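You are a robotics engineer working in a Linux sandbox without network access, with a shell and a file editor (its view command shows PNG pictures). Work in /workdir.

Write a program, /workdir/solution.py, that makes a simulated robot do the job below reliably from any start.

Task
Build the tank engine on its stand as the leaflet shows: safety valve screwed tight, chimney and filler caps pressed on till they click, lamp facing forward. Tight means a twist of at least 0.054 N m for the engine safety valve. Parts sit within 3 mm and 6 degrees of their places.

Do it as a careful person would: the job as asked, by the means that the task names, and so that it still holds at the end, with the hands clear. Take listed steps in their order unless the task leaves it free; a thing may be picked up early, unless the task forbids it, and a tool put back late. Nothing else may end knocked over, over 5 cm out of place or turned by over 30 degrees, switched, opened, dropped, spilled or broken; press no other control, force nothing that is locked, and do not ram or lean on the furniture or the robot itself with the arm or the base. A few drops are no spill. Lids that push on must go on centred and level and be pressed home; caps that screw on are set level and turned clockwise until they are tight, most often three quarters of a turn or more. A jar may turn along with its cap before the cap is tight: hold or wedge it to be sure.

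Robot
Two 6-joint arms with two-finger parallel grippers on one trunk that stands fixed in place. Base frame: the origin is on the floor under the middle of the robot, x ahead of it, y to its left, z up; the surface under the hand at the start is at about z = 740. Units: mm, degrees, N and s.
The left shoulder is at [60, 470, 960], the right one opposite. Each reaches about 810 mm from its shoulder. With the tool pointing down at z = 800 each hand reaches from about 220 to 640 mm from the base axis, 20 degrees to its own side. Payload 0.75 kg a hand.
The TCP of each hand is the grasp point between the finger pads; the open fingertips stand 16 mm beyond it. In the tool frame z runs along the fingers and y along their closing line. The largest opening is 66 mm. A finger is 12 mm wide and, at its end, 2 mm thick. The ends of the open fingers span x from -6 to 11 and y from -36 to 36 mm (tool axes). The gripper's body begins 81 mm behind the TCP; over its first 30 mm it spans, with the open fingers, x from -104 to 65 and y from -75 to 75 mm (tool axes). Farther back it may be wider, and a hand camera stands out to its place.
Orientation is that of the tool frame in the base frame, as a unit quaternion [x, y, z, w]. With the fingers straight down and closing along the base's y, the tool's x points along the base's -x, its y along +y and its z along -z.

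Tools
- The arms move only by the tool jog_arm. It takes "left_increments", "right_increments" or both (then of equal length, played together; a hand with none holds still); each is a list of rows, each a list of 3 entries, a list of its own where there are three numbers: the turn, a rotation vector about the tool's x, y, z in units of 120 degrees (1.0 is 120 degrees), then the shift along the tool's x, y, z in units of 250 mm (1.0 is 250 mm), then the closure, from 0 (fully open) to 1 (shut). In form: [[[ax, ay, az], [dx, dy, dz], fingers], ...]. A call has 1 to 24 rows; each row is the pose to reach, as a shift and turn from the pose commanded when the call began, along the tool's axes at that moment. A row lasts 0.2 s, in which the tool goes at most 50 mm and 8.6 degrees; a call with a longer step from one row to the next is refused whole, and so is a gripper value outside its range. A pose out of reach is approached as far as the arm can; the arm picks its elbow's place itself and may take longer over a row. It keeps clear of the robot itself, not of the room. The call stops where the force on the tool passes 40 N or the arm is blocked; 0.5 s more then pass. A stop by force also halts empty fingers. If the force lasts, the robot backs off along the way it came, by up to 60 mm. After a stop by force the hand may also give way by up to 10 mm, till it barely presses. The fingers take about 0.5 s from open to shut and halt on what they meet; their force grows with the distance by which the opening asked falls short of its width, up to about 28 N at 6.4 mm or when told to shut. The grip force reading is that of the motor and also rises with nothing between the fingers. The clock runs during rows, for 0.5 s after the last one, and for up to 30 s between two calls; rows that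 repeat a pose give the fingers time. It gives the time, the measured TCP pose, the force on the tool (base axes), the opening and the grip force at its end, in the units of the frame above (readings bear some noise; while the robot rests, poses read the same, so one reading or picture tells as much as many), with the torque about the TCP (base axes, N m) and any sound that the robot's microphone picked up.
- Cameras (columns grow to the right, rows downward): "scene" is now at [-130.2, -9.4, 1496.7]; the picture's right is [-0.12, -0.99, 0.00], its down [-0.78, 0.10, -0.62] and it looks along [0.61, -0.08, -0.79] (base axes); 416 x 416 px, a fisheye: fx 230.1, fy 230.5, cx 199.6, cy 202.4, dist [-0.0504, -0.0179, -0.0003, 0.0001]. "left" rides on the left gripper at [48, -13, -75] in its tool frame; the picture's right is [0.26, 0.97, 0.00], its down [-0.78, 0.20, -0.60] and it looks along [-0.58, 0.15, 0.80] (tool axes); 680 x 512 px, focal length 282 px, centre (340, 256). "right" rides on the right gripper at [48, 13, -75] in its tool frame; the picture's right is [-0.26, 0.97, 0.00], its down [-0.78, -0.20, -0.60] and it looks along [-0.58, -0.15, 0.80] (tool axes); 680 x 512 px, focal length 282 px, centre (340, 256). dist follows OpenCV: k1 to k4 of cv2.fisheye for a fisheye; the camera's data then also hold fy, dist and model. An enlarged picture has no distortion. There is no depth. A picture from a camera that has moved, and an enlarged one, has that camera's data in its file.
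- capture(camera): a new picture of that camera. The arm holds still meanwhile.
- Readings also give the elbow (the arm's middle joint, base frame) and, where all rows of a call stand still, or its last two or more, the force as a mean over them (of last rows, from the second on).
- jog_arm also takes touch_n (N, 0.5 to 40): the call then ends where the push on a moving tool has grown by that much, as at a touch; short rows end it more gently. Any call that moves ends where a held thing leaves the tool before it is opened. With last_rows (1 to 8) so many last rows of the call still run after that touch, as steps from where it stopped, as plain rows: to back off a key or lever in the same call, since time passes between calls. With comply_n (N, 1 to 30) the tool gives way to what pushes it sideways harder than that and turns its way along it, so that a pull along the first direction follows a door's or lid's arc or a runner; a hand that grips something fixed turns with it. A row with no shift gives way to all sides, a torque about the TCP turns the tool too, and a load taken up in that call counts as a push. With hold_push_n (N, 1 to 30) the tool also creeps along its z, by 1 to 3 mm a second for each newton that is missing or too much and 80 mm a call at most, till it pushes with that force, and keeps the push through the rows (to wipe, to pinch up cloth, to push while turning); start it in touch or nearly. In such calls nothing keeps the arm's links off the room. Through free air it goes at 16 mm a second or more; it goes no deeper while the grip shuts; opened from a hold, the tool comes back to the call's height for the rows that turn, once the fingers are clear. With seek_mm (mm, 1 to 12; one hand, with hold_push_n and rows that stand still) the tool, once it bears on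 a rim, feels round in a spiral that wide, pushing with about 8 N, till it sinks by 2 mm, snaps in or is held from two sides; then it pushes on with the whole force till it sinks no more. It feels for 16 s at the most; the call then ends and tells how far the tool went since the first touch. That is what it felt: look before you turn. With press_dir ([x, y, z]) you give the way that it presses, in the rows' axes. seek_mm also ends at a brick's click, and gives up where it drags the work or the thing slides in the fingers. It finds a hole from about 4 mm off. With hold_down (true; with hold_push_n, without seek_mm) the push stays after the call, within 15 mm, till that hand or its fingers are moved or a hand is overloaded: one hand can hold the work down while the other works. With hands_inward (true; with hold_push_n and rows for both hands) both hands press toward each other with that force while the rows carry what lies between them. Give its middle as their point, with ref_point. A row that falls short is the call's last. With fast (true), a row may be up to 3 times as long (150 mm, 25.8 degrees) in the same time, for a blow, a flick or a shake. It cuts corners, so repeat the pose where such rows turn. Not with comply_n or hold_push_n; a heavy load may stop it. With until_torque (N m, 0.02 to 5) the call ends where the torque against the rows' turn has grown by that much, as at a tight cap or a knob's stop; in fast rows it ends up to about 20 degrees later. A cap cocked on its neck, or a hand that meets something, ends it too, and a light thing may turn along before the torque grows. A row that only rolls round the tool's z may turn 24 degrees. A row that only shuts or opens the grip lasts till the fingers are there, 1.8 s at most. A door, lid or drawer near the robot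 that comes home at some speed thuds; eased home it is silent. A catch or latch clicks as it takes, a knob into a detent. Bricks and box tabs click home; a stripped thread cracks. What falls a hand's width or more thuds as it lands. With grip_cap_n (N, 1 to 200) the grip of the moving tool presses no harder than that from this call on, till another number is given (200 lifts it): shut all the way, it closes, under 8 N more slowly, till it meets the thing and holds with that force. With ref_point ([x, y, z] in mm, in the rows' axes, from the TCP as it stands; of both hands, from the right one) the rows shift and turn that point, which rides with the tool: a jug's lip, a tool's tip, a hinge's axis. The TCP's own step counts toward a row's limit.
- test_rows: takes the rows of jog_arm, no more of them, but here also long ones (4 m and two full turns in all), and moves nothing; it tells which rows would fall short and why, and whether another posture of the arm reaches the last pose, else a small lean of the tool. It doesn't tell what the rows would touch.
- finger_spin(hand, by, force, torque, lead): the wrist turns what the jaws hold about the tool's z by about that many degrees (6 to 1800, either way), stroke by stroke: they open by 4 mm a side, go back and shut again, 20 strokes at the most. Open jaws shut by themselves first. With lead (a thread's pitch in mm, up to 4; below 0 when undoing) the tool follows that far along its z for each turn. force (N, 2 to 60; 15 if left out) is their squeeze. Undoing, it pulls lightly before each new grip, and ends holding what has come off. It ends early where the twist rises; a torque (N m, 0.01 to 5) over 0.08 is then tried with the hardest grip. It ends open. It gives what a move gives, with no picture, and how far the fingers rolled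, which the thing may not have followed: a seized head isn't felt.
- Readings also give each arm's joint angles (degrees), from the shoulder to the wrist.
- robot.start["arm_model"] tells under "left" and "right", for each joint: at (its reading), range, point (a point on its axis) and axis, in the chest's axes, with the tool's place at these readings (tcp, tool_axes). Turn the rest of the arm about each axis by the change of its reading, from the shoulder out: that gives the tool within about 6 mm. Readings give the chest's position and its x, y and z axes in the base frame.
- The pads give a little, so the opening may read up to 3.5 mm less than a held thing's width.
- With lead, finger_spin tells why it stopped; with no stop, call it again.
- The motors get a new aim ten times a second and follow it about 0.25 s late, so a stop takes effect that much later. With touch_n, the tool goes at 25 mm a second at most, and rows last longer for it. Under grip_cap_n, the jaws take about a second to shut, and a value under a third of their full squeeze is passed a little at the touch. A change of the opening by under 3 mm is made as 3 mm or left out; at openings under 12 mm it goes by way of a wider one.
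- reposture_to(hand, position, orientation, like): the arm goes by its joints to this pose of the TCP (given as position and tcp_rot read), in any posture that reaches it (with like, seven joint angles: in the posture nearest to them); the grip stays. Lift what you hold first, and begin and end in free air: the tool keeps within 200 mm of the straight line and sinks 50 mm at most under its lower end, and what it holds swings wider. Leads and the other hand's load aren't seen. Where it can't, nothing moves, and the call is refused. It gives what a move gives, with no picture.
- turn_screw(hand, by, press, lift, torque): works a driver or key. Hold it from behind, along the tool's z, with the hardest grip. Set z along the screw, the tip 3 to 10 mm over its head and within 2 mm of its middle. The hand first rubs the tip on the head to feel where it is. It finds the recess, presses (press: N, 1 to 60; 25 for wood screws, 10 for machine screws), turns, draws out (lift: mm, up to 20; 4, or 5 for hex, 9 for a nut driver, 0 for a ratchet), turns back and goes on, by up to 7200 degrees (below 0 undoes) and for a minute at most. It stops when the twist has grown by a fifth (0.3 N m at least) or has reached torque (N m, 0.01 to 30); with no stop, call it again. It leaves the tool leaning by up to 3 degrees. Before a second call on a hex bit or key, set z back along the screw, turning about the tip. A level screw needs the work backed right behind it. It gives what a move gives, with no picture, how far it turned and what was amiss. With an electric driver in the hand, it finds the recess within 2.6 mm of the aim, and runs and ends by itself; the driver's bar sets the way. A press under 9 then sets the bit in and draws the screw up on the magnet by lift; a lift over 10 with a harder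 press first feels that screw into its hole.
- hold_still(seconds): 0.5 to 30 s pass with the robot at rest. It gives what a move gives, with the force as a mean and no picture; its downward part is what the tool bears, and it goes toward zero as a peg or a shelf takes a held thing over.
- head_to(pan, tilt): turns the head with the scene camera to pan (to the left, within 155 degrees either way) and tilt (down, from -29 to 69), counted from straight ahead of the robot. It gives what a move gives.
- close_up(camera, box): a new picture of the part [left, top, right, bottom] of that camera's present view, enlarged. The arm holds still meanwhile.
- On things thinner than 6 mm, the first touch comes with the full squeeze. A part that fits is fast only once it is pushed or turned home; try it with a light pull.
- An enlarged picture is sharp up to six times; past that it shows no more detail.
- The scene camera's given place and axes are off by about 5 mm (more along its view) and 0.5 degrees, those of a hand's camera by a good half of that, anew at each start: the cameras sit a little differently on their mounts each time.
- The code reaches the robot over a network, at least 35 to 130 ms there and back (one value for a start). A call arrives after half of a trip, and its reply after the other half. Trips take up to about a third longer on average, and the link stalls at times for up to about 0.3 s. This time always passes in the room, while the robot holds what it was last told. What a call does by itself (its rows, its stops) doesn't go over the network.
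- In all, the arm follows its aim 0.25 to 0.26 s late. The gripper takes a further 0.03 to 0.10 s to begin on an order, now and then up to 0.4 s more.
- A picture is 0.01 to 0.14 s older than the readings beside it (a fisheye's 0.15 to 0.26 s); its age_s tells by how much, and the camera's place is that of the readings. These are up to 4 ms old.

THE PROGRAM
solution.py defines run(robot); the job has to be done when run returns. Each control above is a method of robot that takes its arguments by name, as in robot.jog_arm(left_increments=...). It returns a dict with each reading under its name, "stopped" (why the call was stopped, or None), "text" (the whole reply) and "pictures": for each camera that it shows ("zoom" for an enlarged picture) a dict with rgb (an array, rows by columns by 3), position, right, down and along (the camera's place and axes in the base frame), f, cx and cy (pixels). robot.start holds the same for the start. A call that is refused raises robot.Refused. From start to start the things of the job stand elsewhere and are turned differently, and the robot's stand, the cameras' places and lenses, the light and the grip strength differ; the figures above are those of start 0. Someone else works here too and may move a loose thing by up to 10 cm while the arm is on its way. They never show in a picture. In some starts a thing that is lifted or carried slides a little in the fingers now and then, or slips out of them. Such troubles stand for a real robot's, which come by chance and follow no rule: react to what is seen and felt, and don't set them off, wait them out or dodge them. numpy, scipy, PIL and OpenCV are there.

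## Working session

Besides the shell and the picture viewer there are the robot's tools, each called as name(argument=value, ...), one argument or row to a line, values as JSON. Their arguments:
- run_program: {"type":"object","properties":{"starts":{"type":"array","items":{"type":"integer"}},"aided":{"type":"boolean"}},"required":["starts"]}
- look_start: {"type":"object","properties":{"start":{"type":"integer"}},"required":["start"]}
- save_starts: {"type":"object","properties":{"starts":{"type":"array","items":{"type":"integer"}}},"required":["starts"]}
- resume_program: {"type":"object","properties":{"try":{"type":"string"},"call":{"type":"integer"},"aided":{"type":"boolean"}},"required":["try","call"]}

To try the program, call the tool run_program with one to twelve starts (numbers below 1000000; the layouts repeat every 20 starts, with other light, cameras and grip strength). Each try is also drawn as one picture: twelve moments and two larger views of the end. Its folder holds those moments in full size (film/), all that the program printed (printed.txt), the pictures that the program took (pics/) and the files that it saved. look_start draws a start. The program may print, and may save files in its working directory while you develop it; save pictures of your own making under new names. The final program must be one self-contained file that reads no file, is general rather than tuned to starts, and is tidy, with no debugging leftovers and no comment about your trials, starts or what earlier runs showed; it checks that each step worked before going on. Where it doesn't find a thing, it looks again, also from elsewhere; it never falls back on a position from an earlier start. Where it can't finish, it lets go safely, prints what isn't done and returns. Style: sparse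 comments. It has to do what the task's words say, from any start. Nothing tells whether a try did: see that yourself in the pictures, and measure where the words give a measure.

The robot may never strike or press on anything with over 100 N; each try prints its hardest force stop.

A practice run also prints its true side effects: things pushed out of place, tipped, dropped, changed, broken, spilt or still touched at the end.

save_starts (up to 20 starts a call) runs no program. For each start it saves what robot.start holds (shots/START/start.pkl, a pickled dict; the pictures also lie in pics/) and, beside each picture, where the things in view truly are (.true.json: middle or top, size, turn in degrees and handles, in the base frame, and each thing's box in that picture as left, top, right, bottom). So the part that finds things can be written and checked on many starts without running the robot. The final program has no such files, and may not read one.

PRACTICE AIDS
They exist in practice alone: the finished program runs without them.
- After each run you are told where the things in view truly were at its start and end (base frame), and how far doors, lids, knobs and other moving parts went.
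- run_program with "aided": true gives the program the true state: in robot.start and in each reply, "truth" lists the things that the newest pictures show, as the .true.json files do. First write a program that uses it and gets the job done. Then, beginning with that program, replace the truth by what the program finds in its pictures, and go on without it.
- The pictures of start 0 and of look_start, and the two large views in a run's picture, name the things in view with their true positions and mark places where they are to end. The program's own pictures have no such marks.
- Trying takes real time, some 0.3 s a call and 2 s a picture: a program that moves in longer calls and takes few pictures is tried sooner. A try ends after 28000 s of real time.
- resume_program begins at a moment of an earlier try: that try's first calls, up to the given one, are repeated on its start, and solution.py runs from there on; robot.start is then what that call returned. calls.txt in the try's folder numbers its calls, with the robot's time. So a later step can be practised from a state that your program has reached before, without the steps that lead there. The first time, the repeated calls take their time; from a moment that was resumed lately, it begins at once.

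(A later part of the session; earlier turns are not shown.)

```bash
cd /workdir; cat src/e_search.py; cat dev/det.py
```

```text
from d_vision import *


# ---------------------------------------------------------------- searching pictures for parts

RANDOM = np.random.default_rng(1)
HALF_TURN = about("z", 180)


def sphere(count):
    k = np.arange(count) + 0.5
    z = 1 - 2 * k / count
    return np.stack([np.sqrt(1 - z * z) * np.cos(2.399963 * k), np.sqrt(1 - z * z) * np.sin(2.399963 * k), z], 1)


SIGHTS = sphere(90)


@cache
def hull_corners(shape):
    return shape.corners[ConvexHull(shape.corners).vertices]


@cache
def centre_of_mass(shape):
    points = shape.low + (shape.high - shape.low) * RANDOM.random((20000, 3))
    return points[shape.depth(points, 1) < 0].mean(0)


@cache
def rests(shape):
    """Turns in which a shape can lie on a level top, and the height of its middle then."""
    hull = ConvexHull(shape.corners)
    normals, drop = hull.equations[:, :3], -hull.equations[:, :3] @ centre_of_mass(shape) - hull.equations[:, 3]
    feet = centre_of_mass(shape) + normals * drop[:, None]
    downs = [-UP]
    for down in normals[(feet @ normals.T + hull.equations[:, 3]).max(1) < 0.05]:
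        if angle(np.array(downs), down).min() > 9:
            downs.append(down)
    turns = np.array([swing(down, -UP) for down in downs])
    return turns, -(turns[:, 2] @ (hull_corners(shape) - shape.middle).T).min(1)


@cache
def faces_in_sight(shape, count=64):
    """From each of the SIGHTS, an even choice of the points that show, with area vectors and paints."""
    points, normals, piece, area = shape.skin(900)
    order = np.argsort(shape.paints[piece], kind="stable")
    found = []
    for sight in SIGHTS:
        i = order[normals[order] @ sight > 0.1]
        i = i[shape.cast(sight * 2e3, points[i])[0] > 0.9995]
        sums = np.cumsum(normals[i] @ sight)
        i = i[np.searchsorted(sums, (np.arange(count) + 0.5) / count * sums[-1])]
        vectors = normals[i] / (normals[i] @ sight)[:, None] * sums[-1] * area / count
        found.append((points[i] - shape.middle - 0.3 * normals[i], vectors, shape.paints[piece[i]]))
    points, vectors, paints = zip(*found)
    return np.float32(points), np.float32(vectors), np.array(paints)


class Canvas:
    """A view as a raster that tells how deep the known things lie and how well they explain its colours."""

    def __init__(self, view, bodies, step):
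        self.view, self.step = view, step
        width, height = (view.size / step).astype(int)
        self.uv = (np.stack(np.meshgrid(np.arange(width), np.arange(height)), -1).astype(np.float32) + 0.5) * step
        self.shades = shade(view.colours(self.uv, step * 0.8))
        self.depth = np.full((height, width), 1e4, np.float32)
        self.known = np.full((height, width), 0.7, np.float32)
        for body in (*bodies, *view.screens):
            self.add(body)

    def add(self, body):
        view = self.view
        uv = view.project(apply(body.T, hull_corners(body.shape))) / self.step
        (left, top), (right, bottom) = np.clip([uv.min(0) - 2, uv.max(0) + 3], 0, self.depth.shape[::-1]).astype(int)
        for row in range(top, bottom if right > left else top, 64):
            band = np.s_[row:min(row + 64, bottom), left:right]
            rays = view.rays(self.uv[band])
            hit, paint = (x.reshape(rays.shape[:2]) for x in first_hit(view.eye, view.eye + rays.reshape(-1, 3), [body]))
            nearer = hit < self.depth[band]
            least = 1 if body in view.screens else 0.6 * (body.kind in KIT)
            known = np.maximum(PAINT_TABLE[paint, self.shades[band]], least) * nearer
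            self.depth[band] = np.minimum(self.depth[band], hit)
            rim = cv2.dilate(known.astype(np.float32), np.ones((3, 3), np.uint8))
            self.known[band] = np.where(nearer, known, np.maximum(self.known[band], rim))

    def score(self, shape, R, middles):
        """For many poses of a shape: the area that it newly explains, less the area that it gets wrong."""
        T = self.view.camera.T
        sights = np.einsum("nji,nj->ni", R, unit(T[:3, 3] - middles))
        points, vectors, paints = (x[np.argmax(sights @ SIGHTS.T, 1)] for x in faces_in_sight(shape))
        c = points @ np.float32(np.swapaxes(R, 1, 2) @ T[:3, :3]) + np.float32((middles - T[:3, 3]) @ T[:3, :3])[:, None]
        u, v = ((c[..., k] / c[..., 2] * (self.view.f / self.step) + self.view.centre[k] / self.step).astype(int)
                for k in range(2))
        height, width = self.depth.shape
        cell = np.clip(v, 0, height - 1) * width + np.clip(u, 0, width - 1)
        shown = (u >= 0) & (u < width) & (v >= 0) & (v < height) & (self.depth.ravel()[cell] > norm(c) - 12)
        gain = PAINT_TABLE[paints, self.shades.ravel()[cell]] - self.known.ravel()[cell] - 0.15
        return np.sum(np.where(shown, gain, -0.05) * np.maximum(vectors @ np.float32(sights)[..., None], 0)[..., 0], 1)

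    def seeds(self, shape, level, allowed, count):
        """Places at a level where most of a shape's colours are unexplained."""
        view = self.view
        share = np.bincount(faces_in_sight(shape)[2].ravel()) / faces_in_sight(shape)[2].size
        gain = np.maximum(PAINT_TABLE[np.flatnonzero(share > 0.08)].max(0)[self.shades] - self.known, 0) ** 2
        size = max(shape.radius * view.f / self.step / np.median(self.depth[self.depth < 1e4]), 3)
        gain = cv2.blur(cv2.blur(gain, (int(size), int(size))), (int(size), int(size)))
        peaks = np.argwhere((gain == cv2.dilate(gain, np.ones((int(size),) * 2, np.uint8))) & (gain > 0.01))
        peaks = peaks[np.argsort(-gain[tuple(peaks.T)])]
        rays = view.rays(self.uv[tuple(peaks.T)])
        places = view.eye + rays * ((level - view.eye[2]) / np.minimum(rays[:, 2], -1e-3))[:, None]
        return places[allowed(places)][:count]

    def poses_near(self, shape, seed, level, count=3000):
        """The best poses, in different turns, of a shape that lies near the ray through a seed."""
        turns, heights = rests(shape)
        k = RANDOM.integers(len(turns), size=count) * (RANDOM.random(count) < 0.65)
        R = about("z", RANDOM.uniform(0, 360, count)) @ turns[k]
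        R[::10] = Rotation.random(len(R[::10]), random_state=RANDOM).as_matrix()
        ray = unit(seed - self.view.eye)
        middles = seed + ray * ((level + heights[k] - seed[2]) / ray[2])[:, None]
        middles[:, :2] += RANDOM.normal(0, 0.22 * shape.radius, (count, 2))
        best = self.distinct(R, self.score(shape, R, middles), 24, 25)
        R, middles = R[best], middles[best]
        for spread in (1, 0.7, 0.5, 0.35, 0.2):
            noise = RANDOM.normal(0, spread, (len(R), 40, 6)) * (np.arange(40) > 0)[:, None]
            R = rot(noise[..., :3] * [6, 6, 16]) @ R[:, None]
            middles = middles[:, None] + noise[..., 3:] * np.array([0.13, 0.13, 0]) * shape.radius
            scores = self.score(shape, R.reshape(-1, 3, 3), middles.reshape(-1, 3)).reshape(len(R), -1)
            best = np.arange(len(R)), scores.argmax(1)
            R, middles, scores = R[best], middles[best], scores[best]
        return [(scores[i], frame(R[i], middles[i] - R[i] @ shape.middle)) for i in np.argsort(-scores)]

    @staticmethod
    def distinct(R, scores, count, apart):
        order, chosen = np.argsort(-scores)[:600], []
        while len(order) and len(chosen) < count:
            chosen.append(order[0])
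            order = order[np.sum(R[order] * R[order[0]], (1, 2)) < 1 + 2 * np.cos(np.radians(apart))]
        return chosen


def gap_below(body, grounds):
    """How far a body stands off what it could lie on."""
    points = apply(body.T, np.vstack([body.shape.skin(1500)[0], hull_corners(body.shape)]))
    return min(ground.shape.depth(apply(inv(ground.T), points), 60).min() for ground in grounds)


def set_down(body, eye, grounds):
    """Slides a body along the line of sight till it touches the ground."""
    ray = unit(body.middle - eye)
    for _ in range(4):
        body.T = shift(ray * np.clip(gap_below(body, grounds) / -ray[2], -25, 25)) @ body.T


def alike(kind, A, B, distance, turn):
    """Whether two poses of a part are near each other, but for its symmetry."""
    middle = SHAPES[kind].middle
    return norm(apply(A, middle) - apply(B, middle)) < distance and norm(misturn(kind, A, B)) < turn


def misturn(kind, A, B):
    """The least turn from pose A to one that looks like B."""
    return rotvec(nearest_twin(kind, B, A)[:3, :3] @ A[:3, :3].T)


def nearest_twin(kind, T, near):
    """Of the poses of a part that its symmetry makes the same as T, the one most like near."""
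    twins = T @ symmetries(kind, 360)
    return twins[np.argmax(np.sum(twins[:, :3, :3] * near[:3, :3], (1, 2)))]


@cache
def symmetries(kind, steps):
    spins = np.arange(steps) * 360 / steps
    if kind == "wheelset":
        return frame(np.vstack([about("y", spins), HALF_TURN @ about("y", spins)]))
    return frame(about("z", spins if kind in ROUND else [0, 180] if kind in TWO_WAY else [0]))


def look_alikes(body):
    """Other turns of a part about its middle that have nearly the same outline."""
    turns = [HALF_TURN, about("x", 180), about("y", 180)]
    if body.kind in ("lamp", "smokebox", "boiler", "toolbox"):
        axis = "z" if body.kind in ("lamp", "smokebox") else "x"
        turns += [about(axis, a) for a in ((45, 90, 135, 225, 270, 315) if body.kind == "lamp" else (90, 270))]
    poses = [body.T]
    for R in turns:
        T = body.T @ turned(np.eye(4), R, body.shape.middle * [body.kind != "lamp", 1, 1])
        if not any(alike(body.kind, T, other, 5, 10) for other in poses):
            poses.append(T)
    return poses[1:]


def polish(view, body, others, grounds):
    for reaches in ((0.07 * body.shape.radius + 2.5, 2.5), (2, 1.2)):
        set_down(body, view.eye, grounds)
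        across = swing(UP, unit(body.middle - view.eye))
        fit([view], [body], {body: leeway([4, 4, 1], 6, across)}, others, reaches, 120)
    return evidence([view], body, others), body


def search(canvas, kind, others, grounds, allowed, seeds=5):
    """The likeliest place of a part in a picture, with the evidence for it."""
    shape, level = SHAPES[kind], grounds[0].T[2, 3] - 4
    poses = [pose for seed in canvas.seeds(shape, level + 0.4 * min(shape.high - shape.low), allowed, seeds)
             for pose in canvas.poses_near(shape, seed, level)]
    poses.sort(key=lambda pose: -pose[0])
    tried, found = [], []
    for score, T in poses:
        if len(tried) < 8 and score > 0.5 * max(poses[0][0], 0) and not any(alike(kind, T, t, 10, 25) for t in tried):
            tried.append(T)
            found.append(polish(canvas.view, Body(kind, shape, T), others, grounds))
    if not found:
        return Evidence(0, 0, 0), None
    best = max(found, key=lambda f: f[0].total)
    found = [best] + [polish(canvas.view, best[1].at(T), others, grounds) for T in look_alikes(best[1])]
    return max(found, key=lambda f: f[0].total)


def mosaic(tiles, camera, f, low, high):
    """Enlarged pictures of one camera, joined on the part of its image plane from low to high."""
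    size = np.ceil((high - low) * f).astype(int)
    rgb, best = np.empty((size[1], size[0], 3), np.uint8), np.zeros(size[::-1], np.uint8)
    rgb[:] = TABLE_RGB
    whole = View(rgb, f, -low * f, camera)
    for tile in tiles:
        corners = np.array([(0, 0), (1, 0), (1, 1), (0, 1)]) * tile.size
        H = cv2.getPerspectiveTransform(np.float32(corners - 0.5), np.float32(whole.project(whole.eye + tile.rays(corners)) - 0.5))
        inside = np.minimum.outer(*[np.minimum(np.arange(n), np.arange(n)[::-1]) for n in tile.size[::-1]])
        inside = cv2.warpPerspective(np.uint8(np.minimum(inside, 255)), H, size)
        better = inside > np.maximum(best, 1)
        rgb[better], best[better] = cv2.warpPerspective(tile.levels[0], H, size, flags=cv2.INTER_CUBIC)[better], inside[better]
    return whole


def find_bench(view, level):
    """The board with its stand; the camera's colours and its tilt are set by them."""
    camera = view.camera
    grid = np.stack(np.meshgrid(np.arange(150, 950, 4.0), np.arange(-800, 800, 4.0), level, indexing="ij"), -1)[:, :, 0]
    uv = view.project(grid)
    rgb = view.colours(uv, 4)
    tones = tone(rgb)
    wood = view.holds(uv) & (np.abs(tones[..., 1] - 0.24) < 0.2) & (np.abs(tones[..., 2] - 0.58) < 0.25) & (tones[..., 0] > 4.6)
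    if wood.sum() < 500:
        return None
    camera.balance *= TABLE_RGB / np.median(rgb[wood], 0)
    shades = shade(view.colours(uv, 4))
    board, slate = (np.float32(PAINT_TABLE[paint][shades] * view.holds(uv)) for paint in (BOARD, SLATE))
    points, normals, piece, _ = SHAPES["bench"].skin(3000)
    points, piece = points[normals[:, 2] > 0.9], piece[normals[:, 2] > 0.9]
    found = []
    for yaw in (*range(75, 106, 3), *range(255, 286, 3)):
        cells = np.round((points @ about("z", yaw).T)[:, :2] / 4).astype(int) + 110
        total = 0
        for chance, paint, weight in ((board, BOARD, 1), (slate, SLATE, 3)):
            kernel = np.zeros((221, 221), np.float32)
            np.add.at(kernel, tuple(cells[SHAPES["bench"].paints[piece] == paint].T), weight)
            total = total + cv2.filter2D(chance, -1, kernel, borderType=cv2.BORDER_CONSTANT)
        found.append((total.max(), frame(about("z", yaw), grid.reshape(-1, 3)[total.argmax()])))
    bench = Body("bench", SHAPES["bench"], max(found, key=lambda f: f[0])[1])
    fit([view], [bench], {bench: leeway([20, 20, 0.01], [0.01, 0.01, 3])}, reaches=(25, 12), count=400)
    fit([view], [bench], {bench: leeway([20, 20, 2], [0.01, 0.01, 1]), camera: leeway(5, 0.5)},
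        reaches=(8, 4, 2, 1, 1), count=900)
    balance_by_board(view, bench, [])
    return bench if evidence([view], bench, []).match > 0.5 else None


def balance_by_board(view, bench, others):
    points, _, piece, _ = bench.shape.skin(3000)
    points = apply(bench.T, points[(piece == 0) & (points[:, 2] > -0.1)])
    uv = view.project(points)
    uv = uv[view.holds(uv) & in_sight(view.eye, points, [bench, *others, *view.screens])]
    if len(uv) > 30:
        view.camera.balance *= BOARD_RGB / np.median(view.colours(uv[:, None], 3)[:, 0], 0)


def find_leaflet(canvas, bench):
    shape, count = SHAPES["leaflet"], 6000
    T = bench.T @ frame(about("z", RANDOM.normal(-90, 10, count)), RANDOM.normal([0, -210, -9], [60, 40, 0], (count, 3)))
    best = np.argsort(-canvas.score(shape, T[:, :3, :3], T[:, :3, :3] @ shape.middle + T[:, :3, 3]))[:6]
    found = [Body("leaflet", shape, pose) for pose in T[best]]
    for leaflet in found:
        fit([canvas.view], [leaflet], {leaflet: leeway([20, 20, 0.01], [0.01, 0.01, 5])}, reaches=(30, 15, 6, 3))
    return max(found, key=lambda leaflet: evidence([canvas.view], leaflet, [bench]).total)
import sys; sys.path.insert(0,'/workdir/dev')
from reg import *
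from e_search import *
def survey(s):
    log=sorted(glob.glob(f'/workdir/runs/01[012]_start{s}/log.pkl'))[-1]; L=pickle.load(open(log,'rb')); T=truths(L); t0=time.process_time()
    cam=Camera(campose(L[0]['pic'])); tiles=[mkview(l['pic'],cam) for l in L if l['tag']=='tile']
    v=mosaic(tiles,cam,1200,np.array([-.95,-.36]),np.array([.85,.38]))
    r=L[0]['r']; v.screens=[Body('shroud',SHAPES['shroud'],frame(Rotation.from_quat(r[h+'_tcp_rot']).as_matrix(),r[h+'_position'])) for h in HANDS]
    bench=find_bench(v,749); table=Body('table',SHAPES['table'],bench.T); grounds=[bench,table]
    c=Canvas(v,grounds,2); leaf=find_leaflet(c,bench); c.add(leaf); others=grounds+[leaf]; t1=time.process_time()
    def allowed(p):
        b=apply(inv(bench.T),p); return (abs(b[:,0])<630)&(b[:,1]<250)&(b[:,1]>-400)
    out=[]
    for k,n in KIT.items():
        for _ in range(n):
            e,b=search(c,k,others,grounds,allowed)
            if b is not None and e.match>.55 and e.total>0: others.append(b); c.add(b)
            out.append((k,e,b))
    return v,bench,others,out,T,(t1-t0,time.process_time()-t1)
if __name__=='__main__':
  ims=[]
  for s in map(int,sys.argv[1:]):
    v,bench,others,out,T,dt=survey(s); msg=''; x0=np.array([round(bench.T[0,3]/10)*10,0,0]); ms=[]
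    W=frame(about('z',90),[round((bench.T[0,3]-30)/50)*50+30,round((bench.T[1,3]-20)/50)*50+20,749])@inv(bench.T)
    for k,e,b in out:
        X=[x for x in T if NAMES[x['name']]==k]; tag='%s(%.0f %.2f %.2f)'%(k,*e)
        if b not in others: msg+=' MISS:'+tag; continue
        ms.append(e.match)
        if not X: msg+=' ?'+tag; continue
        x=min(X,key=lambda x:norm(apply(W,b.middle)-x['centre'])); err=norm(apply(W,b.middle)-x['centre']); tilt=angle(b.T[:3,2],UP)
        dy=(heading(W@b.T)-x['yaw'])%360-180; dy=0 if k in ROUND or x['tilt']>30 else (dy+90)%180-90 if k in TWO_WAY+('wheelset',) else dy
        if err>4 or (k!='wheelset' and abs(tilt-x['tilt'])>10) or abs(dy)>10: msg+=' BAD:%s d%.0f t%.0f/%.0f y%.0f'%(tag,err,tilt,x['tilt'],dy)
    print(s,'t %.1f %.1f'%dt,'min %.2f'%min(ms),msg,flush=True)
    ims.append(draw(v,others[:1]+others[2:],count=500)[:,250:1950])
  if len(ims)<3: save(np.vstack(ims))
```

```bash
cd /workdir; cat dev/exp.py dev/dv.py dev/reg.py dev/fric.py; cat solution.py; cat shots/0/pics/000_scene.true.json | head -60
```

```text
import sys,pickle,time,json
sys.path.insert(0,'/workdir/src')
from a_base import *
np.set_printoptions(linewidth=200,suppress=True,precision=2)
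class X:
    def __init__(s,robot):
        s.robot=robot; s.r=robot.start; s.cmd={h:s.pose(h) for h in HANDS}; s.g={'left':0.,'right':0.}; s.log=[]
    def pose(s,h): return frame(Rotation.from_quat(s.r[h+'_tcp_rot']).as_matrix(),s.r[h+'_position'])
    def q(s,h): return np.array(s.r[h+'_joint angles'])[[0,1,3,4,5,6]]*MIRROR[h]
    def play(s,h,Ts,**kw):
        for i in range(0,len(Ts),14):
            rel=inv(s.cmd[h])@np.array(Ts[i:i+14])
            rows=[[(rotvec(D[:3,:3])/120).tolist(),(D[:3,3]/250).tolist(),s.g[h]] for D in rel]
            s.r=s.robot.jog_arm(**{h+'_increments':rows},**kw); s.cmd[h]=Ts[i:i+14][-1]
            if s.r['stopped'] or 'out of reach' in s.r['text']: print('STOP',s.r['stopped'],s.r['text'][-500:])
        return s.r
    def moveq(s,h,q,hold=2,zmin=865,**kw):
        q0=joints_for(h,s.cmd[h]); t=np.linspace(0,1,1000)[:,None]
        Ts=forward(h,q0+(q-q0)*t); Ts[:,2,3]=np.maximum(Ts[:,2,3],min(zmin,Ts[0,2,3],Ts[-1,2,3]))
        D=inv(Ts[:-1])@Ts[1:]; c=np.r_[0,np.cumsum(np.maximum(norm(D[:,:3,3])/42,norm(rotvec(D[:,:3,:3]))/7.8))]
        n=int(c[-1])+1; idx=np.minimum(np.searchsorted(c,np.arange(1,n+1)*c[-1]/n-1e-9),999)
        return s.play(h,list(Ts[idx])+[Ts[-1]]*hold,**kw)
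    def move(s,h,T,**kw): return s.moveq(h,joints_for(h,T),**kw)
    def line(s,h,T,v=20,hold=1,**kw):
        D=inv(s.cmd[h])@T; r=rotvec(D[:3,:3]); n=int(max(norm(D[:3,3])/v,norm(r)/7))+1
        return s.play(h,[s.cmd[h]@frame(rot(r*k/n),D[:3,3]*k/n) for k in range(1,n+1)]+[T]*hold,**kw)
    def grip(s,h,width,n=3,**kw):
        s.g[h]=float(np.clip(1-width/66,0,1)); return s.play(h,[s.cmd[h]]*n,**kw)
    def hold(s,t): s.r=s.robot.hold_still(seconds=t)
    def snap(s,h,tag='',box=None):
        r=s.robot.capture(camera=h) if box is None else s.robot.close_up(camera=h,box=[int(b) for b in box])
        pic=r['pictures'][h if box is None else 'zoom']
        s.log.append(dict(tag=tag,h=h,pic=pic,r={k:v for k,v in s.r.items() if k not in('pictures','truth')},cmd=s.cmd.get(h),truth=r.get('truth'),box=box))
        return pic
    def save(s): pickle.dump(s.log,open('log.pkl','wb'))
def free(uv,h):
    u,v=uv[...,0],uv[...,1]
    if h=='left': u=680-u
    return (v>30)&(u>50)&(u<630)&((v<150)|((u>285)&(u<400+(v-150)*.3)&(v<440)))
def viewpose(h,p,az,el,q0,rng,dmin=130):
    d=np.array([np.cos(np.radians(az))*np.cos(np.radians(el)),np.sin(np.radians(az))*np.cos(np.radians(el)),np.sin(np.radians(el))])
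    n=4000; dist=rng.uniform(dmin,400,n); dd=unit(d+rng.normal(0,.1,(n,3))); c=p+dd*dist[:,None]
    R=about('z',rng.uniform(-180,180,n))@rot(rng.normal(0,18,(n,3))*[1,1,0])@DOWN
    M=camera_mount(h); T=frame(R,c-R@M[:3,3]); C=T@M
    x=np.einsum('nji,nj->ni',C[:,:3,:3],p-c); uv=x[:,:2]/x[:,2:]*281.8+[340,256]
    q=joints_for(h,T)
    ok=(x[:,2]>0)&free(uv,h)&(joint_room(q)>0)&(T[:,2,3]>868)&(c[:,2]>895)&(T[:,0,3]<650)&(c[:,0]<650)&(T[:,0,3]>220)&(R[:,2,2]<-.75)
    if not ok.any(): return None
    cost=dist/100+angle(dd,d)/8+np.abs(q-q0).max(1)/100; cost[~ok]=1e9
    i=cost.argmin(); return q[i]
def survey(x,h,targets,rng):
    jobs=[]
    for name,p,rad,dirs in targets:
        for az,el in dirs:
            q=viewpose(h,np.array(p,float),az,el,joints_for(h,x.cmd[h])*[1,1,1,1,1,0],rng,max(130,rad*2.5))
            if q is None: print('no view',name,az,el)
            else: jobs.append((q,name))
    while jobs:
        q0=joints_for(h,x.cmd[h]); i=np.argmin([np.abs((q-q0)*[2,2,1,1,1,1]).max() for q,n in jobs]); q,name=jobs.pop(i)
        x.moveq(h,q,hold=4); x.snap(h,'base'); C=x.pose(h)@camera_mount(h)
        for n,p,rad,dirs in targets:
            c=apply(inv(C),p); uv=c[:2]/c[2]*281.8+[340,256]
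            if n==name or (c[2]>0 and free(uv,h) and norm(c)<230 and rad<70):
                hh=np.clip((rad+norm(c)*.06)/c[2]*281.8*(norm(c)/c[2])**.5,43,256); hw=hh*680/512
                u=np.clip(uv[0],hw,680-hw); v=np.clip(uv[1],hh,512-hh)
                if hh<230: x.snap(h,n,[u-hw,v-hh,u+hw,v+hh])
import sys,pickle,time,json,glob,os
os.environ['OMP_NUM_THREADS']=os.environ['OPENBLAS_NUM_THREADS']='1'
sys.path.insert(0,'/workdir/src')
from d_vision import *
np.set_printoptions(linewidth=200,suppress=True,precision=2)
NAMES={'wheelset':'wheelset','engine chassis':'chassis','side tank':'tank','smokebox':'smokebox','engine boiler':'boiler','gas tank':'gas tank','engine cab':'cab','coal bunker':'bunker','cab roof':'roof','steam dome':'steam dome','sand dome':'sand dome','head lamp':'lamp','footplate toolbox':'toolbox','engine safety valve':'valve','engine chimney':'chimney','filler cap':'cap'}
def campose(pic): return frame(Rotation.from_matrix(np.array([pic[k] for k in('right','down','along')]).T).as_matrix(),pic['position'])
def mkview(pic,cam,screens=()): return View(pic['rgb'],pic['f'],(pic['cx'],pic['cy']),cam,screens)
def hand_bodies(h,width=66,T=np.eye(4)):
    tool=Body('palm',SHAPES['palm'],T); cam=Camera(camera_mount(h),tool)
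    F=[Body('finger',SHAPES['finger'],shift(0,width/2,0),tool),Body('finger',SHAPES['other finger'],shift(0,-width/2,0),tool)]
    return tool,cam,F
def draw(view,bodies,others=(),scale=1,crop=None,match=True,count=900,gamma=.75,size=None):
    im=view.levels[0]; o=np.zeros(2)
    if crop is not None:
        uv=view.project(apply(crop.T,crop.shape.corners)); c=(uv.min(0)+uv.max(0))/2; r=(uv.max(0)-uv.min(0)).max()*.6+4
        o=c-r; scale=size/(2*r)
        im=cv2.warpAffine(im,np.array([[scale,0,-(o[0]-.5)*scale-.5],[0,scale,-(o[1]-.5)*scale-.5]]),(size,size),flags=cv2.INTER_CUBIC)
    elif scale!=1: im=cv2.resize(im,None,fx=scale,fy=scale,interpolation=cv2.INTER_CUBIC)
    im=(255*(im/255.)**gamma).astype(np.uint8).copy()
    for l in outlines([view],bodies,others,1,count):
        b=l.match(np.zeros(len(l.points)),.8)[1]
        for (u,v),w in zip((view.project(l.points)-o)*scale-.5,b):
            if abs(u)<5000 and abs(v)<5000: cv2.circle(im,(int(u*8),int(v*8)),8,(0,255,255) if w>.5 else (255,0,255),-1,cv2.LINE_AA,3)
    return im
def save(im,f='/workdir/v/a.png'): cv2.imwrite(f,im[:,:,::-1])
def grid(ims,cols,labels=None):
    h=max(i.shape[0] for i in ims); w=max(i.shape[1] for i in ims); ims=[np.pad(i,((0,h-i.shape[0]),(0,w-i.shape[1]),(0,0))) for i in ims]
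    for i,t in zip(ims,labels or []): cv2.putText(i,str(t),(3,14),0,.5,(255,255,0),1,cv2.LINE_AA)
    while len(ims)%cols: ims.append(ims[0]*0)
    return np.vstack([np.hstack(ims[i:i+cols]) for i in range(0,len(ims),cols)])
def truths(L):
    T={}
    for l in L:
        t=l.get('truth') or []
        for x in (t['things'] if isinstance(t,dict) else t):
            if x['name'] in NAMES: T.setdefault((NAMES[x['name']],*np.round(np.array(x['centre'][:2])/8).tolist()),x)
    return list(T.values())
def truth_body(x,az=0):
    k=NAMES[x['name']]; s=SHAPES[k]; R=about('z',x['yaw']+180)
    if k!='wheelset' and x['tilt']>1: R=rot(x['tilt']*np.array([np.cos(np.radians(az)),np.sin(np.radians(az)),0]))@R
    return Body(k,s,frame(R,np.array(x['centre'])-R@s.middle))
def support(views,seen,others=(),count=200):
    L=outlines(views,seen,others,1.2,count)
    return sum((l.match(np.zeros(len(l.points)),1.5)[1]*l.spacing).sum() for l in L)/max(1e-9,sum(l.spacing.sum() for l in L))
"""registers survey runs against their truth: bench, bodies, cameras -> dev/reg/N.pkl"""
import sys; sys.path.insert(0,'/workdir/dev')
from dv import *
def loadreg(s):
    R=pickle.load(open(f'/workdir/dev/reg/{s}.pkl','rb')); L=pickle.load(open(R['log'],'rb'))
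    B=[Body(k,SHAPES[k],T) for k,T in R['B']]; cam=Camera(R['C'])
    V=[mkview(l['pic'],cam) for l in L if l['tag']=='tile']; H=[]
    for i,T in R['tools'].items():
        tool,c,F=hand_bodies(L[i]['h'],66,T); H.append((L[i],tool,[mkview(L[j]['pic'],c,F) for j in (i,i+1)]))
    return B,V,H,L
if __name__=='__main__':
  os.makedirs('dev/reg',exist_ok=True); rng=np.random.default_rng(0)
  for s in map(int,sys.argv[1:]):
    log=sorted(glob.glob(f'/workdir/runs/01[012]_start{s}/log.pkl'))[-1]; L=pickle.load(open(log,'rb')); T=truths(L)
    cam=Camera(campose(L[1]['pic'])); C0=cam.T
    V=[mkview(l['pic'],cam) for l in L if l['tag']=='tile']
    B=[truth_body(x) for x in T if x['tilt']<4 or (x['name']=='wheelset' and abs(x['centre'][2]-770)<1.5)]
    fit(V,B,{cam:leeway(5,.5)},reaches=(16,8,4,2),count=100)
    bench=max((Body('bench',SHAPES['bench'],frame(about('z',90),[x,y,749])) for x in (430,480,530) for y in range(-180,121,50)),key=lambda b:support(V[2:4]+V[8:10],[b]))
    fit(V,[bench]+B,{cam:leeway(5,.5)},reaches=(3,2,1),homes={cam:C0})
    for b in B: fit(V,[b],{b:leeway([1,1,.2],[.2,.2,2])},B+[bench],reaches=(2,1))
    for x in T:
        if any(norm(b.middle-x['centre'])<6 for b in B): continue
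        best=[]
        for az in range(0,360,20):
            b=truth_body(x,az)
            if b.kind=='wheelset': b.T=turned(b.T,rot(b.T[:3,0]*(az-170)/8),b.middle)
            W=[v for v in V if v.holds(v.project(b.middle),20)]
            fit(W,[b],{b:leeway(2,15)},B+[bench],reaches=(5,3,1.5),count=100); best.append((support(W,[b],B+[bench]),az,b))
        B.append(max(best,key=lambda t:t[0])[2])
    tools={}
    for i,l in enumerate(L):
        if l['tag']!='base': continue
        tool,c,F=hand_bodies(l['h']); tool.T=campose(l['pic'])@inv(c.local); T0=tool.T
        v=mkview(l['pic'],c,F); S=[bench]+[b for b in B if b.shape.radius>25]; best=(0,T0)
        for k in range(12):
            tool.T=T0
            if k: nudge(tool,np.r_[0,0,0,rng.normal(0,2.5,3)])
            fit([v],S,{tool:leeway(8,3)},reaches=(35,16,7,3),count=100,homes={tool:T0})
            q=support([v],S)
            if q>best[0]: best=(q,tool.T)
            if q>.68: break
        tool.T=best[1]; fit([v,mkview(L[i+1]['pic'],c,F)],[bench]+B,{tool:leeway(8,3)},reaches=(2,1),homes={tool:T0})
        if best[0]>.6: tools[i]=tool.T
    print(s,bench.T[:2,3],offset(cam,C0),len(B),len(tools),'%.2f'%support(V,[bench]),flush=True)
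    pickle.dump(dict(log=log,B=[(b.kind,b.T) for b in [bench]+B],C=cam.T,tools=tools),open(f'dev/reg/{s}.pkl','wb'))
import sys; sys.path.insert(0,'/workdir/dev')
from dv import *
from scipy.optimize import least_squares
def rp(r,h): return frame(Rotation.from_quat(r[h+'_tcp_rot']).as_matrix(),r[h+'_position'])
def grav(h,q):
    T,ax,pt=chain(h,q); com=[(pt[1]+pt[2])/2,(pt[2]+pt[3])/2,pt[3]+T[:3,2]*80]; m=[1.2,1.0,1.0]; first=[1,2,5]
    return np.array([sum(m[k]*np.cross(ax[j],com[k]-pt[j])[2]*-9.81e-3 for k in range(3) if j<=first[k]) for j in range(6)])
if __name__=='__main__':
 for s in (0,1):
  L=pickle.load(open(f'runs/015_start{s}/log.pkl','rb'))
  for h in HANDS:
    Q=np.array([joints_for(h,rp(l['r'],h)) for l in L]); C=[joints_for(h,np.array(l['P'][h])) for l in L]; G=np.array([grav(h,q) for q in Q])
    tags=np.array([l['tag'] for l in L])[1:]
    print(s,h)
    for j in range(6):
        def pred(p):
            out=[]
            for i in range(1,len(L)):
                x=Q[i-1,j]; g=G[i,j]; mid=p[0]+p[1]*g; f=p[2]+p[3]*abs(g)
                for c in C[i][:,j]: x=min(max(x,c+mid-f),c+mid+f)
                out.append(x-Q[i,j])
            return np.array(out)
        m=np.isin(tags,['arrive','small','from1','from-1'])
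        R=least_squares(lambda p:np.r_[pred(p)[m],p[[0,1,3]]*.3],[0,0,.3,0.01],loss='soft_l1',f_scale=.1); e=pred(R.x)
        print('  q%d'%(j+1),R.x.round(3),'G %.1f..%.1f'%(G[:,j].min(),G[:,j].max()),' '.join('%s %.2f'%(t,e[tags==t].std()) for t in ('arrive','stay','small','from1','wiggle')))
import sys; sys.path.insert(0,'/workdir/dev')
from exp import *
def run(robot):
    x=X(robot); h='right'
    def show(tag):
        T=x.pose(h); print('%-8s'%tag,'pos',T[:3,3].round(1),'read-cmd',(T-x.cmd[h])[:3,3].round(1),'dq',joints_for(h,T)-joints_for(h,x.cmd[h]),'F',x.r.get(h+'_mean force'),x.r[h+'_ft_torque'])
    try:
        x.grip(h,0,4)
        for tilt in (0,35):
            R=about('y',-tilt)@DOWN; p=np.array([490,-465,749.])-R[:,2]*16
            x.move(h,frame(R,p+[0,0,130]),zmin=880); print('q',joints_for(h,frame(R,p)))
            x.line(h,frame(R,p+[0,0,20]),hold=3); show('above'); x.snap(h,'above')
            for d in (10,5,0,-5,-10,-15,-20,-30,-40,-50,-60):
                x.line(h,frame(R,p+[0,0,d]),v=5,hold=3); show(d)
                if d in(-10,-30,-60): x.snap(h,str(d))
                if norm(np.array(x.r[h+'_mean force']))>27: break
            x.line(h,frame(R,p+[0,0,30]),hold=3); show('up')
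            c=x.cmd[h]; x.line(h,frame(R,p+[0,0,-30]),v=5,touch_n=3); show('touch'); x.cmd[h]=x.pose(h); x.line(h,x.cmd[h],hold=3); show('same')
            x.line(h,frame(R,p+[0,0,30]),hold=3); show('up'); x.line(h,frame(R,p+[0,0,5]),hold=3); show('down')
            x.play(h,[x.cmd[h]]*12,hold_push_n=15,press_dir=(R.T@[0,0,-1]).tolist()); show('push'); print(x.r['text'][-300:])
            x.line(h,x.cmd[h],hold=3); show('same'); x.line(h,frame(R,p+[0,0,40]),hold=3); show('up')
    finally: x.save()
{"time_s": 0.0, "things": [{"name": "wheelset", "centre": [385.0, 136.0, 771.0], "size": [42.0, 57.0, 42.0], "yaw": -90.0, "tilt": 3, "foot_top_z": [749.0, 793.0], "box": [143, 206, 153, 223]}, {"name": "wheelset", "centre": [321.0, -2.0, 765.0], "size": [42.0, 57.0, 42.0], "yaw": -65.0, "tilt": 13, "foot_top_z": [738.0, 792.0], "box": [176, 218, 191, 235]}, {"name": "engine chassis", "centre": [400.0, -178.0, 770.0], "size": [260.0, 92.0, 42.0], "yaw": -94.0, "tilt": 0, "foot_top_z": [749.0, 791.0], "box": [194, 193, 258, 216]}, {"name": "side tank", "centre": [449.0, 44.0, 767.0], "size": [105.0, 21.0, 36.0], "yaw": 57.0, "tilt": 0, "foot_top_z": [749.0, 785.0], "box": [159, 193, 183, 209]}, {"name": "side tank", "centre": [485.0, 161.0, 767.0], "size": [105.0, 21.0, 36.0], "yaw": 134.0, "tilt": 0, "foot_top_z": [749.0, 785.0], "box": [131, 186, 153, 208]}, {"name": "smokebox", "centre": [623.0, -64.0, 784.0], "size": [41.0, 48.0, 71.0], "yaw": 78.0, "tilt": 0, "foot_top_z": [749.0, 820.0]}, {"name": "engine boiler", "centre": [635.0, 210.0, 779.0], "size": [114.0, 42.0, 67.0], "yaw": 43.0, "tilt": 6, "foot_top_z": [740.0, 818.0], "box": [123, 161, 145, 183]}, {"name": "gas tank", "centre": [602.0, -607.0, 753.0], "size": [26.0, 26.0, 49.0], "yaw": 178.0, "tilt": 90, "foot_top_z":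 [735.0, 771.0], "box": [293, 164, 302, 169]}, {"name": "engine cab", "centre": [585.0, -380.0, 791.0], "size": [45.0, 88.0, 84.0], "yaw": -94.0, "tilt": 0, "foot_top_z": [749.0, 833.0], "box": [253, 152, 270, 180]}, {"name": "coal bunker", "centre": [429.0, -582.0, 749.0], "size": [19.0, 60.0, 36.0], "yaw": 82.0, "tilt": 90, "foot_top_z": [740.0, 759.0], "box": [302, 187, 313, 200]}, {"name": "cab roof", "centre": [331.0, -453.0, 761.0], "size": [53.0, 96.0, 25.0], "yaw": 179.0, "tilt": 0, "foot_top_z": [749.0, 774.0], "box": [280, 206, 303, 220]}, {"name": "steam dome", "centre": [532.0, -557.0, 762.0], "size": [25.0, 25.0, 27.0], "yaw": -95.0, "tilt": 0, "foot_top_z": [749.0, 776.0]}, {"name": "sand dome", "centre": [368.0, -346.0, 760.0], "size": [21.0, 21.0, 23.0], "yaw": -92.0, "tilt": 0, "foot_top_z": [749.0, 772.0]}, {"name": "head lamp", "centre": [613.0, -113.0, 761.0], "size": [14.0, 14.0, 25.0], "yaw": 154.0, "tilt": 0, "foot_top_z": [749.0, 774.0]}, {"name": "footplate toolbox", "centre": [398.0, -414.0, 758.0], "size": [31.0, 16.0, 18.0], "yaw": -180.0, "tilt": 0, "foot_top_z": [749.0, 767.0]}, {"name": "engine safety valve", "centre": [665.0, 92.0, 748.0], "size": [17.0, 16.0, 31.0], "yaw": -167.0, "tilt": 90, "foot_top_z": [740.0, 756.0]}]}
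```

View /workdir/start0/pics/000_scene.png

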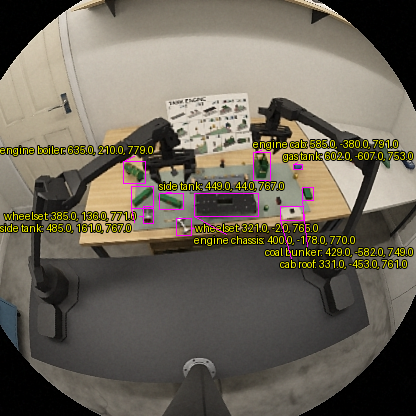

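```bash
cd /workdir; ls v | head -50; python3 dev/det.py 1 7
```

```text
a.png
all.png
b.png
big.png
bigs.png
l1.png
l2.png
l3.png
leaf.png
leaf.py
1 t 1.2 8.9 min 0.72  BAD:wheelset(472 0.72 1.00) d1 t75/13 y-37 BAD:chimney(254 0.84 1.00) d5 t88/87 y0 BAD:steam dome(169 0.82 1.00) d1 t92/0 y0
7 t 1.3 8.1 min 0.73  BAD:chassis(4192 0.80 1.00) d6 t2/0 y-1 BAD:gas tank(240 0.90 1.00) d17 t87/0 y0
```

View /workdir/v/a.png

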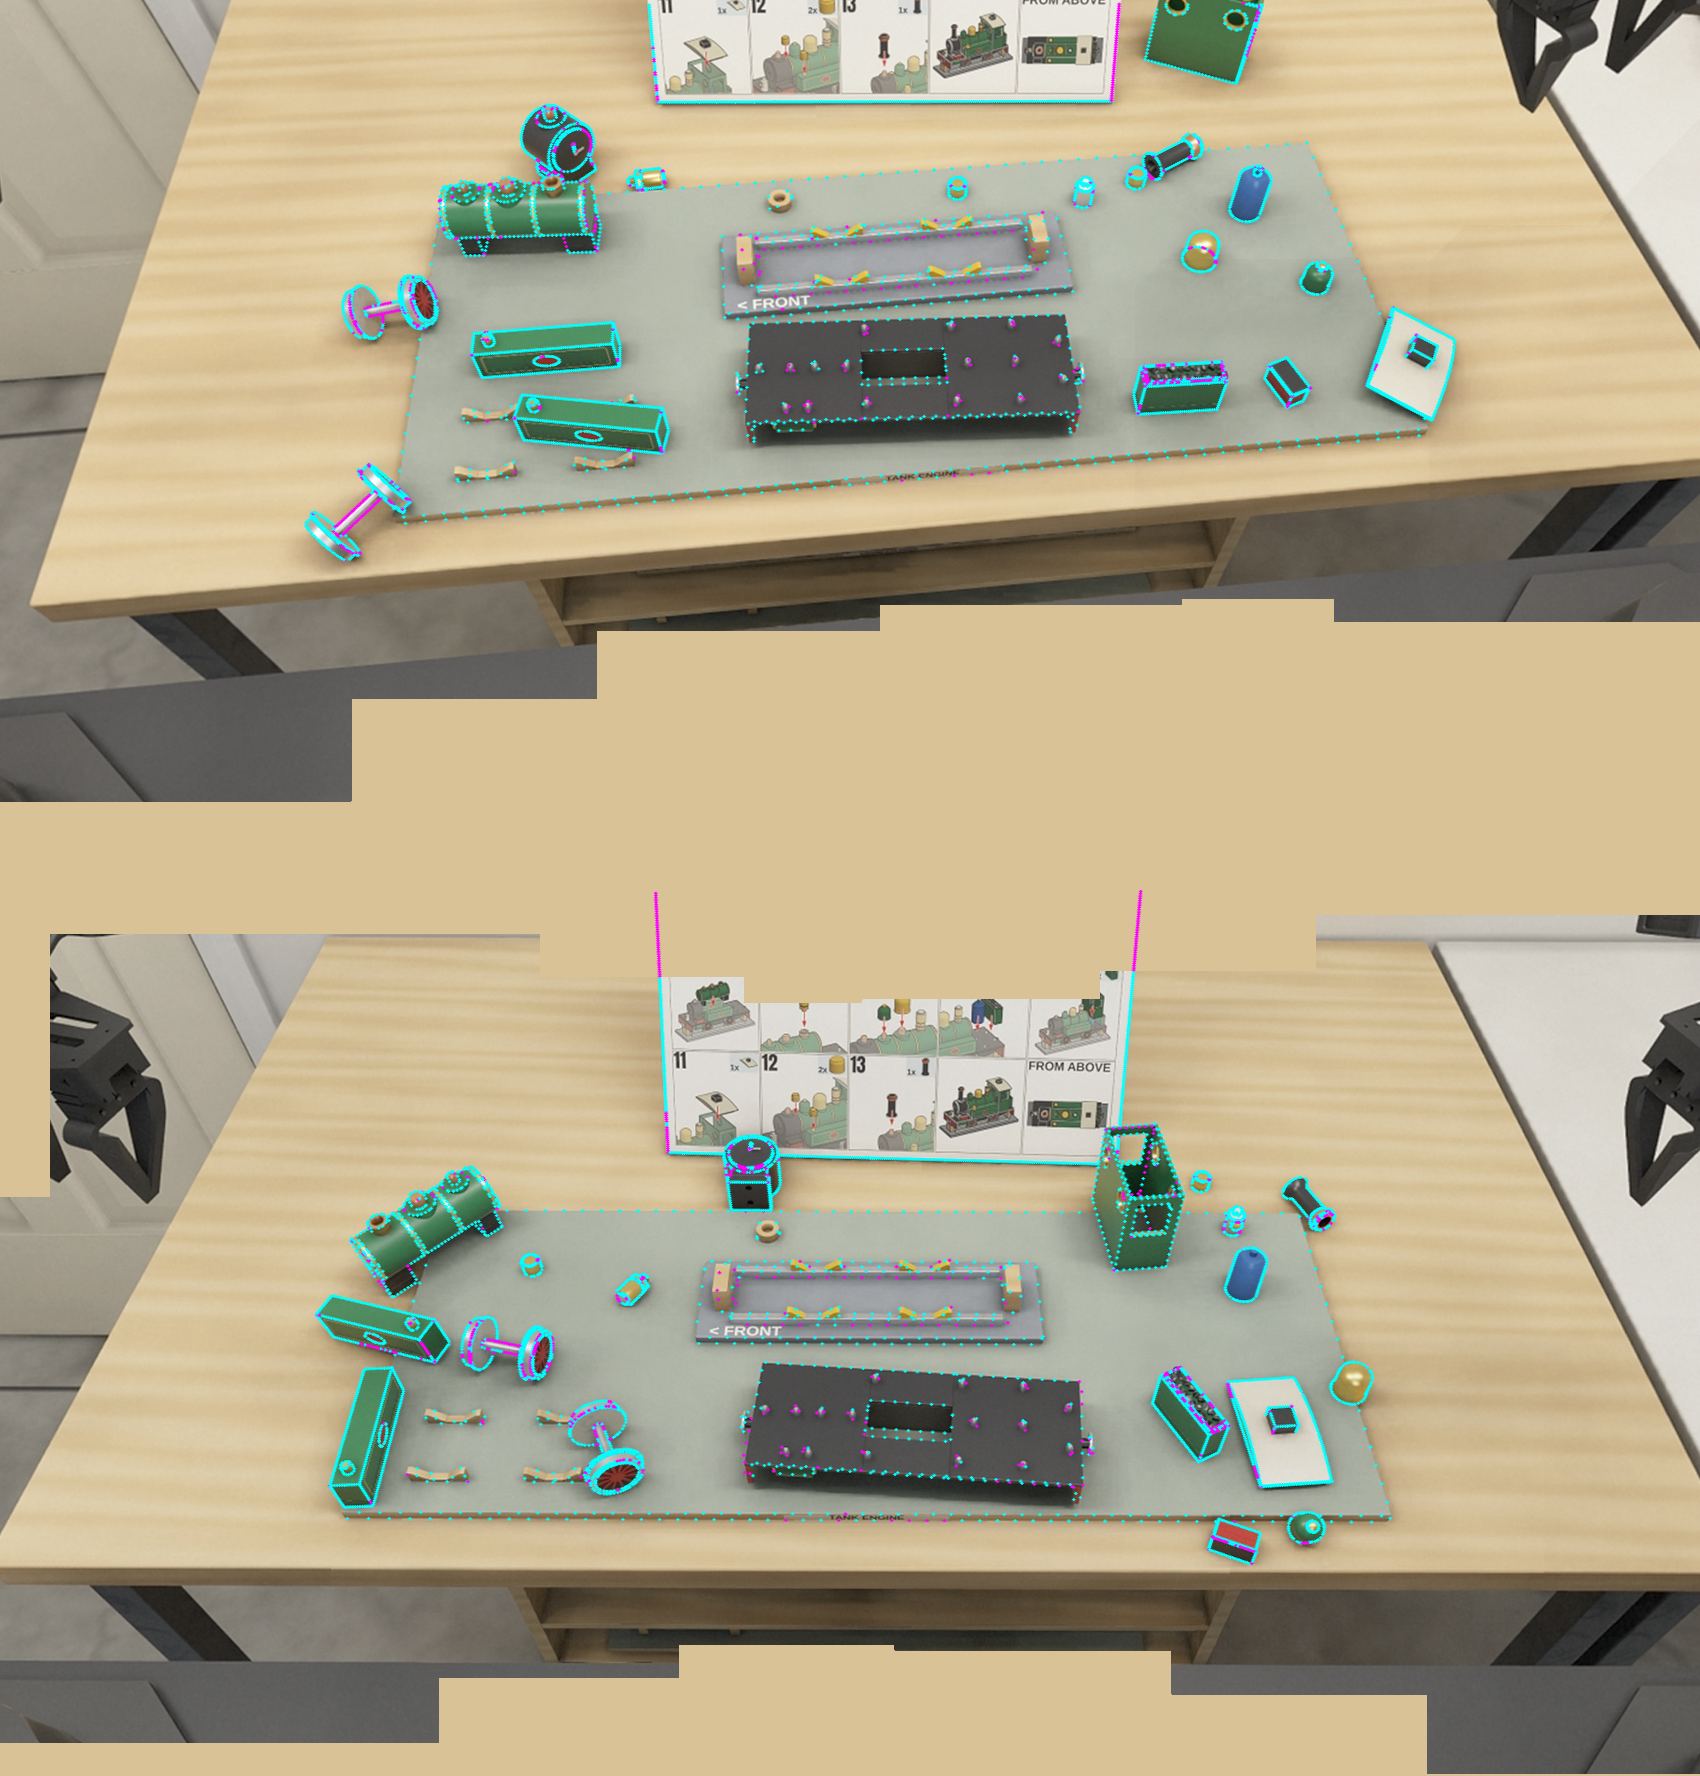

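```bash
cd /workdir; python3 - <<'E'
import cv2,numpy as np
ims=[cv2.imread(f'v/l{i}.png') for i in (1,2,3)]
print([i.shape for i in ims])
w=max(i.shape[1] for i in ims)
im=np.vstack([np.pad(i,((0,0),(0,w-i.shape[1]),(0,0))) for i in ims])
s=1500/im.shape[1]
cv2.imwrite('v/b.png',cv2.resize(im,None,fx=min(s,1),fy=min(s,1),interpolation=cv2.INTER_AREA))
E
```

```text
[(1280, 1700, 3), (1280, 1700, 3), (660, 1700, 3)]
```

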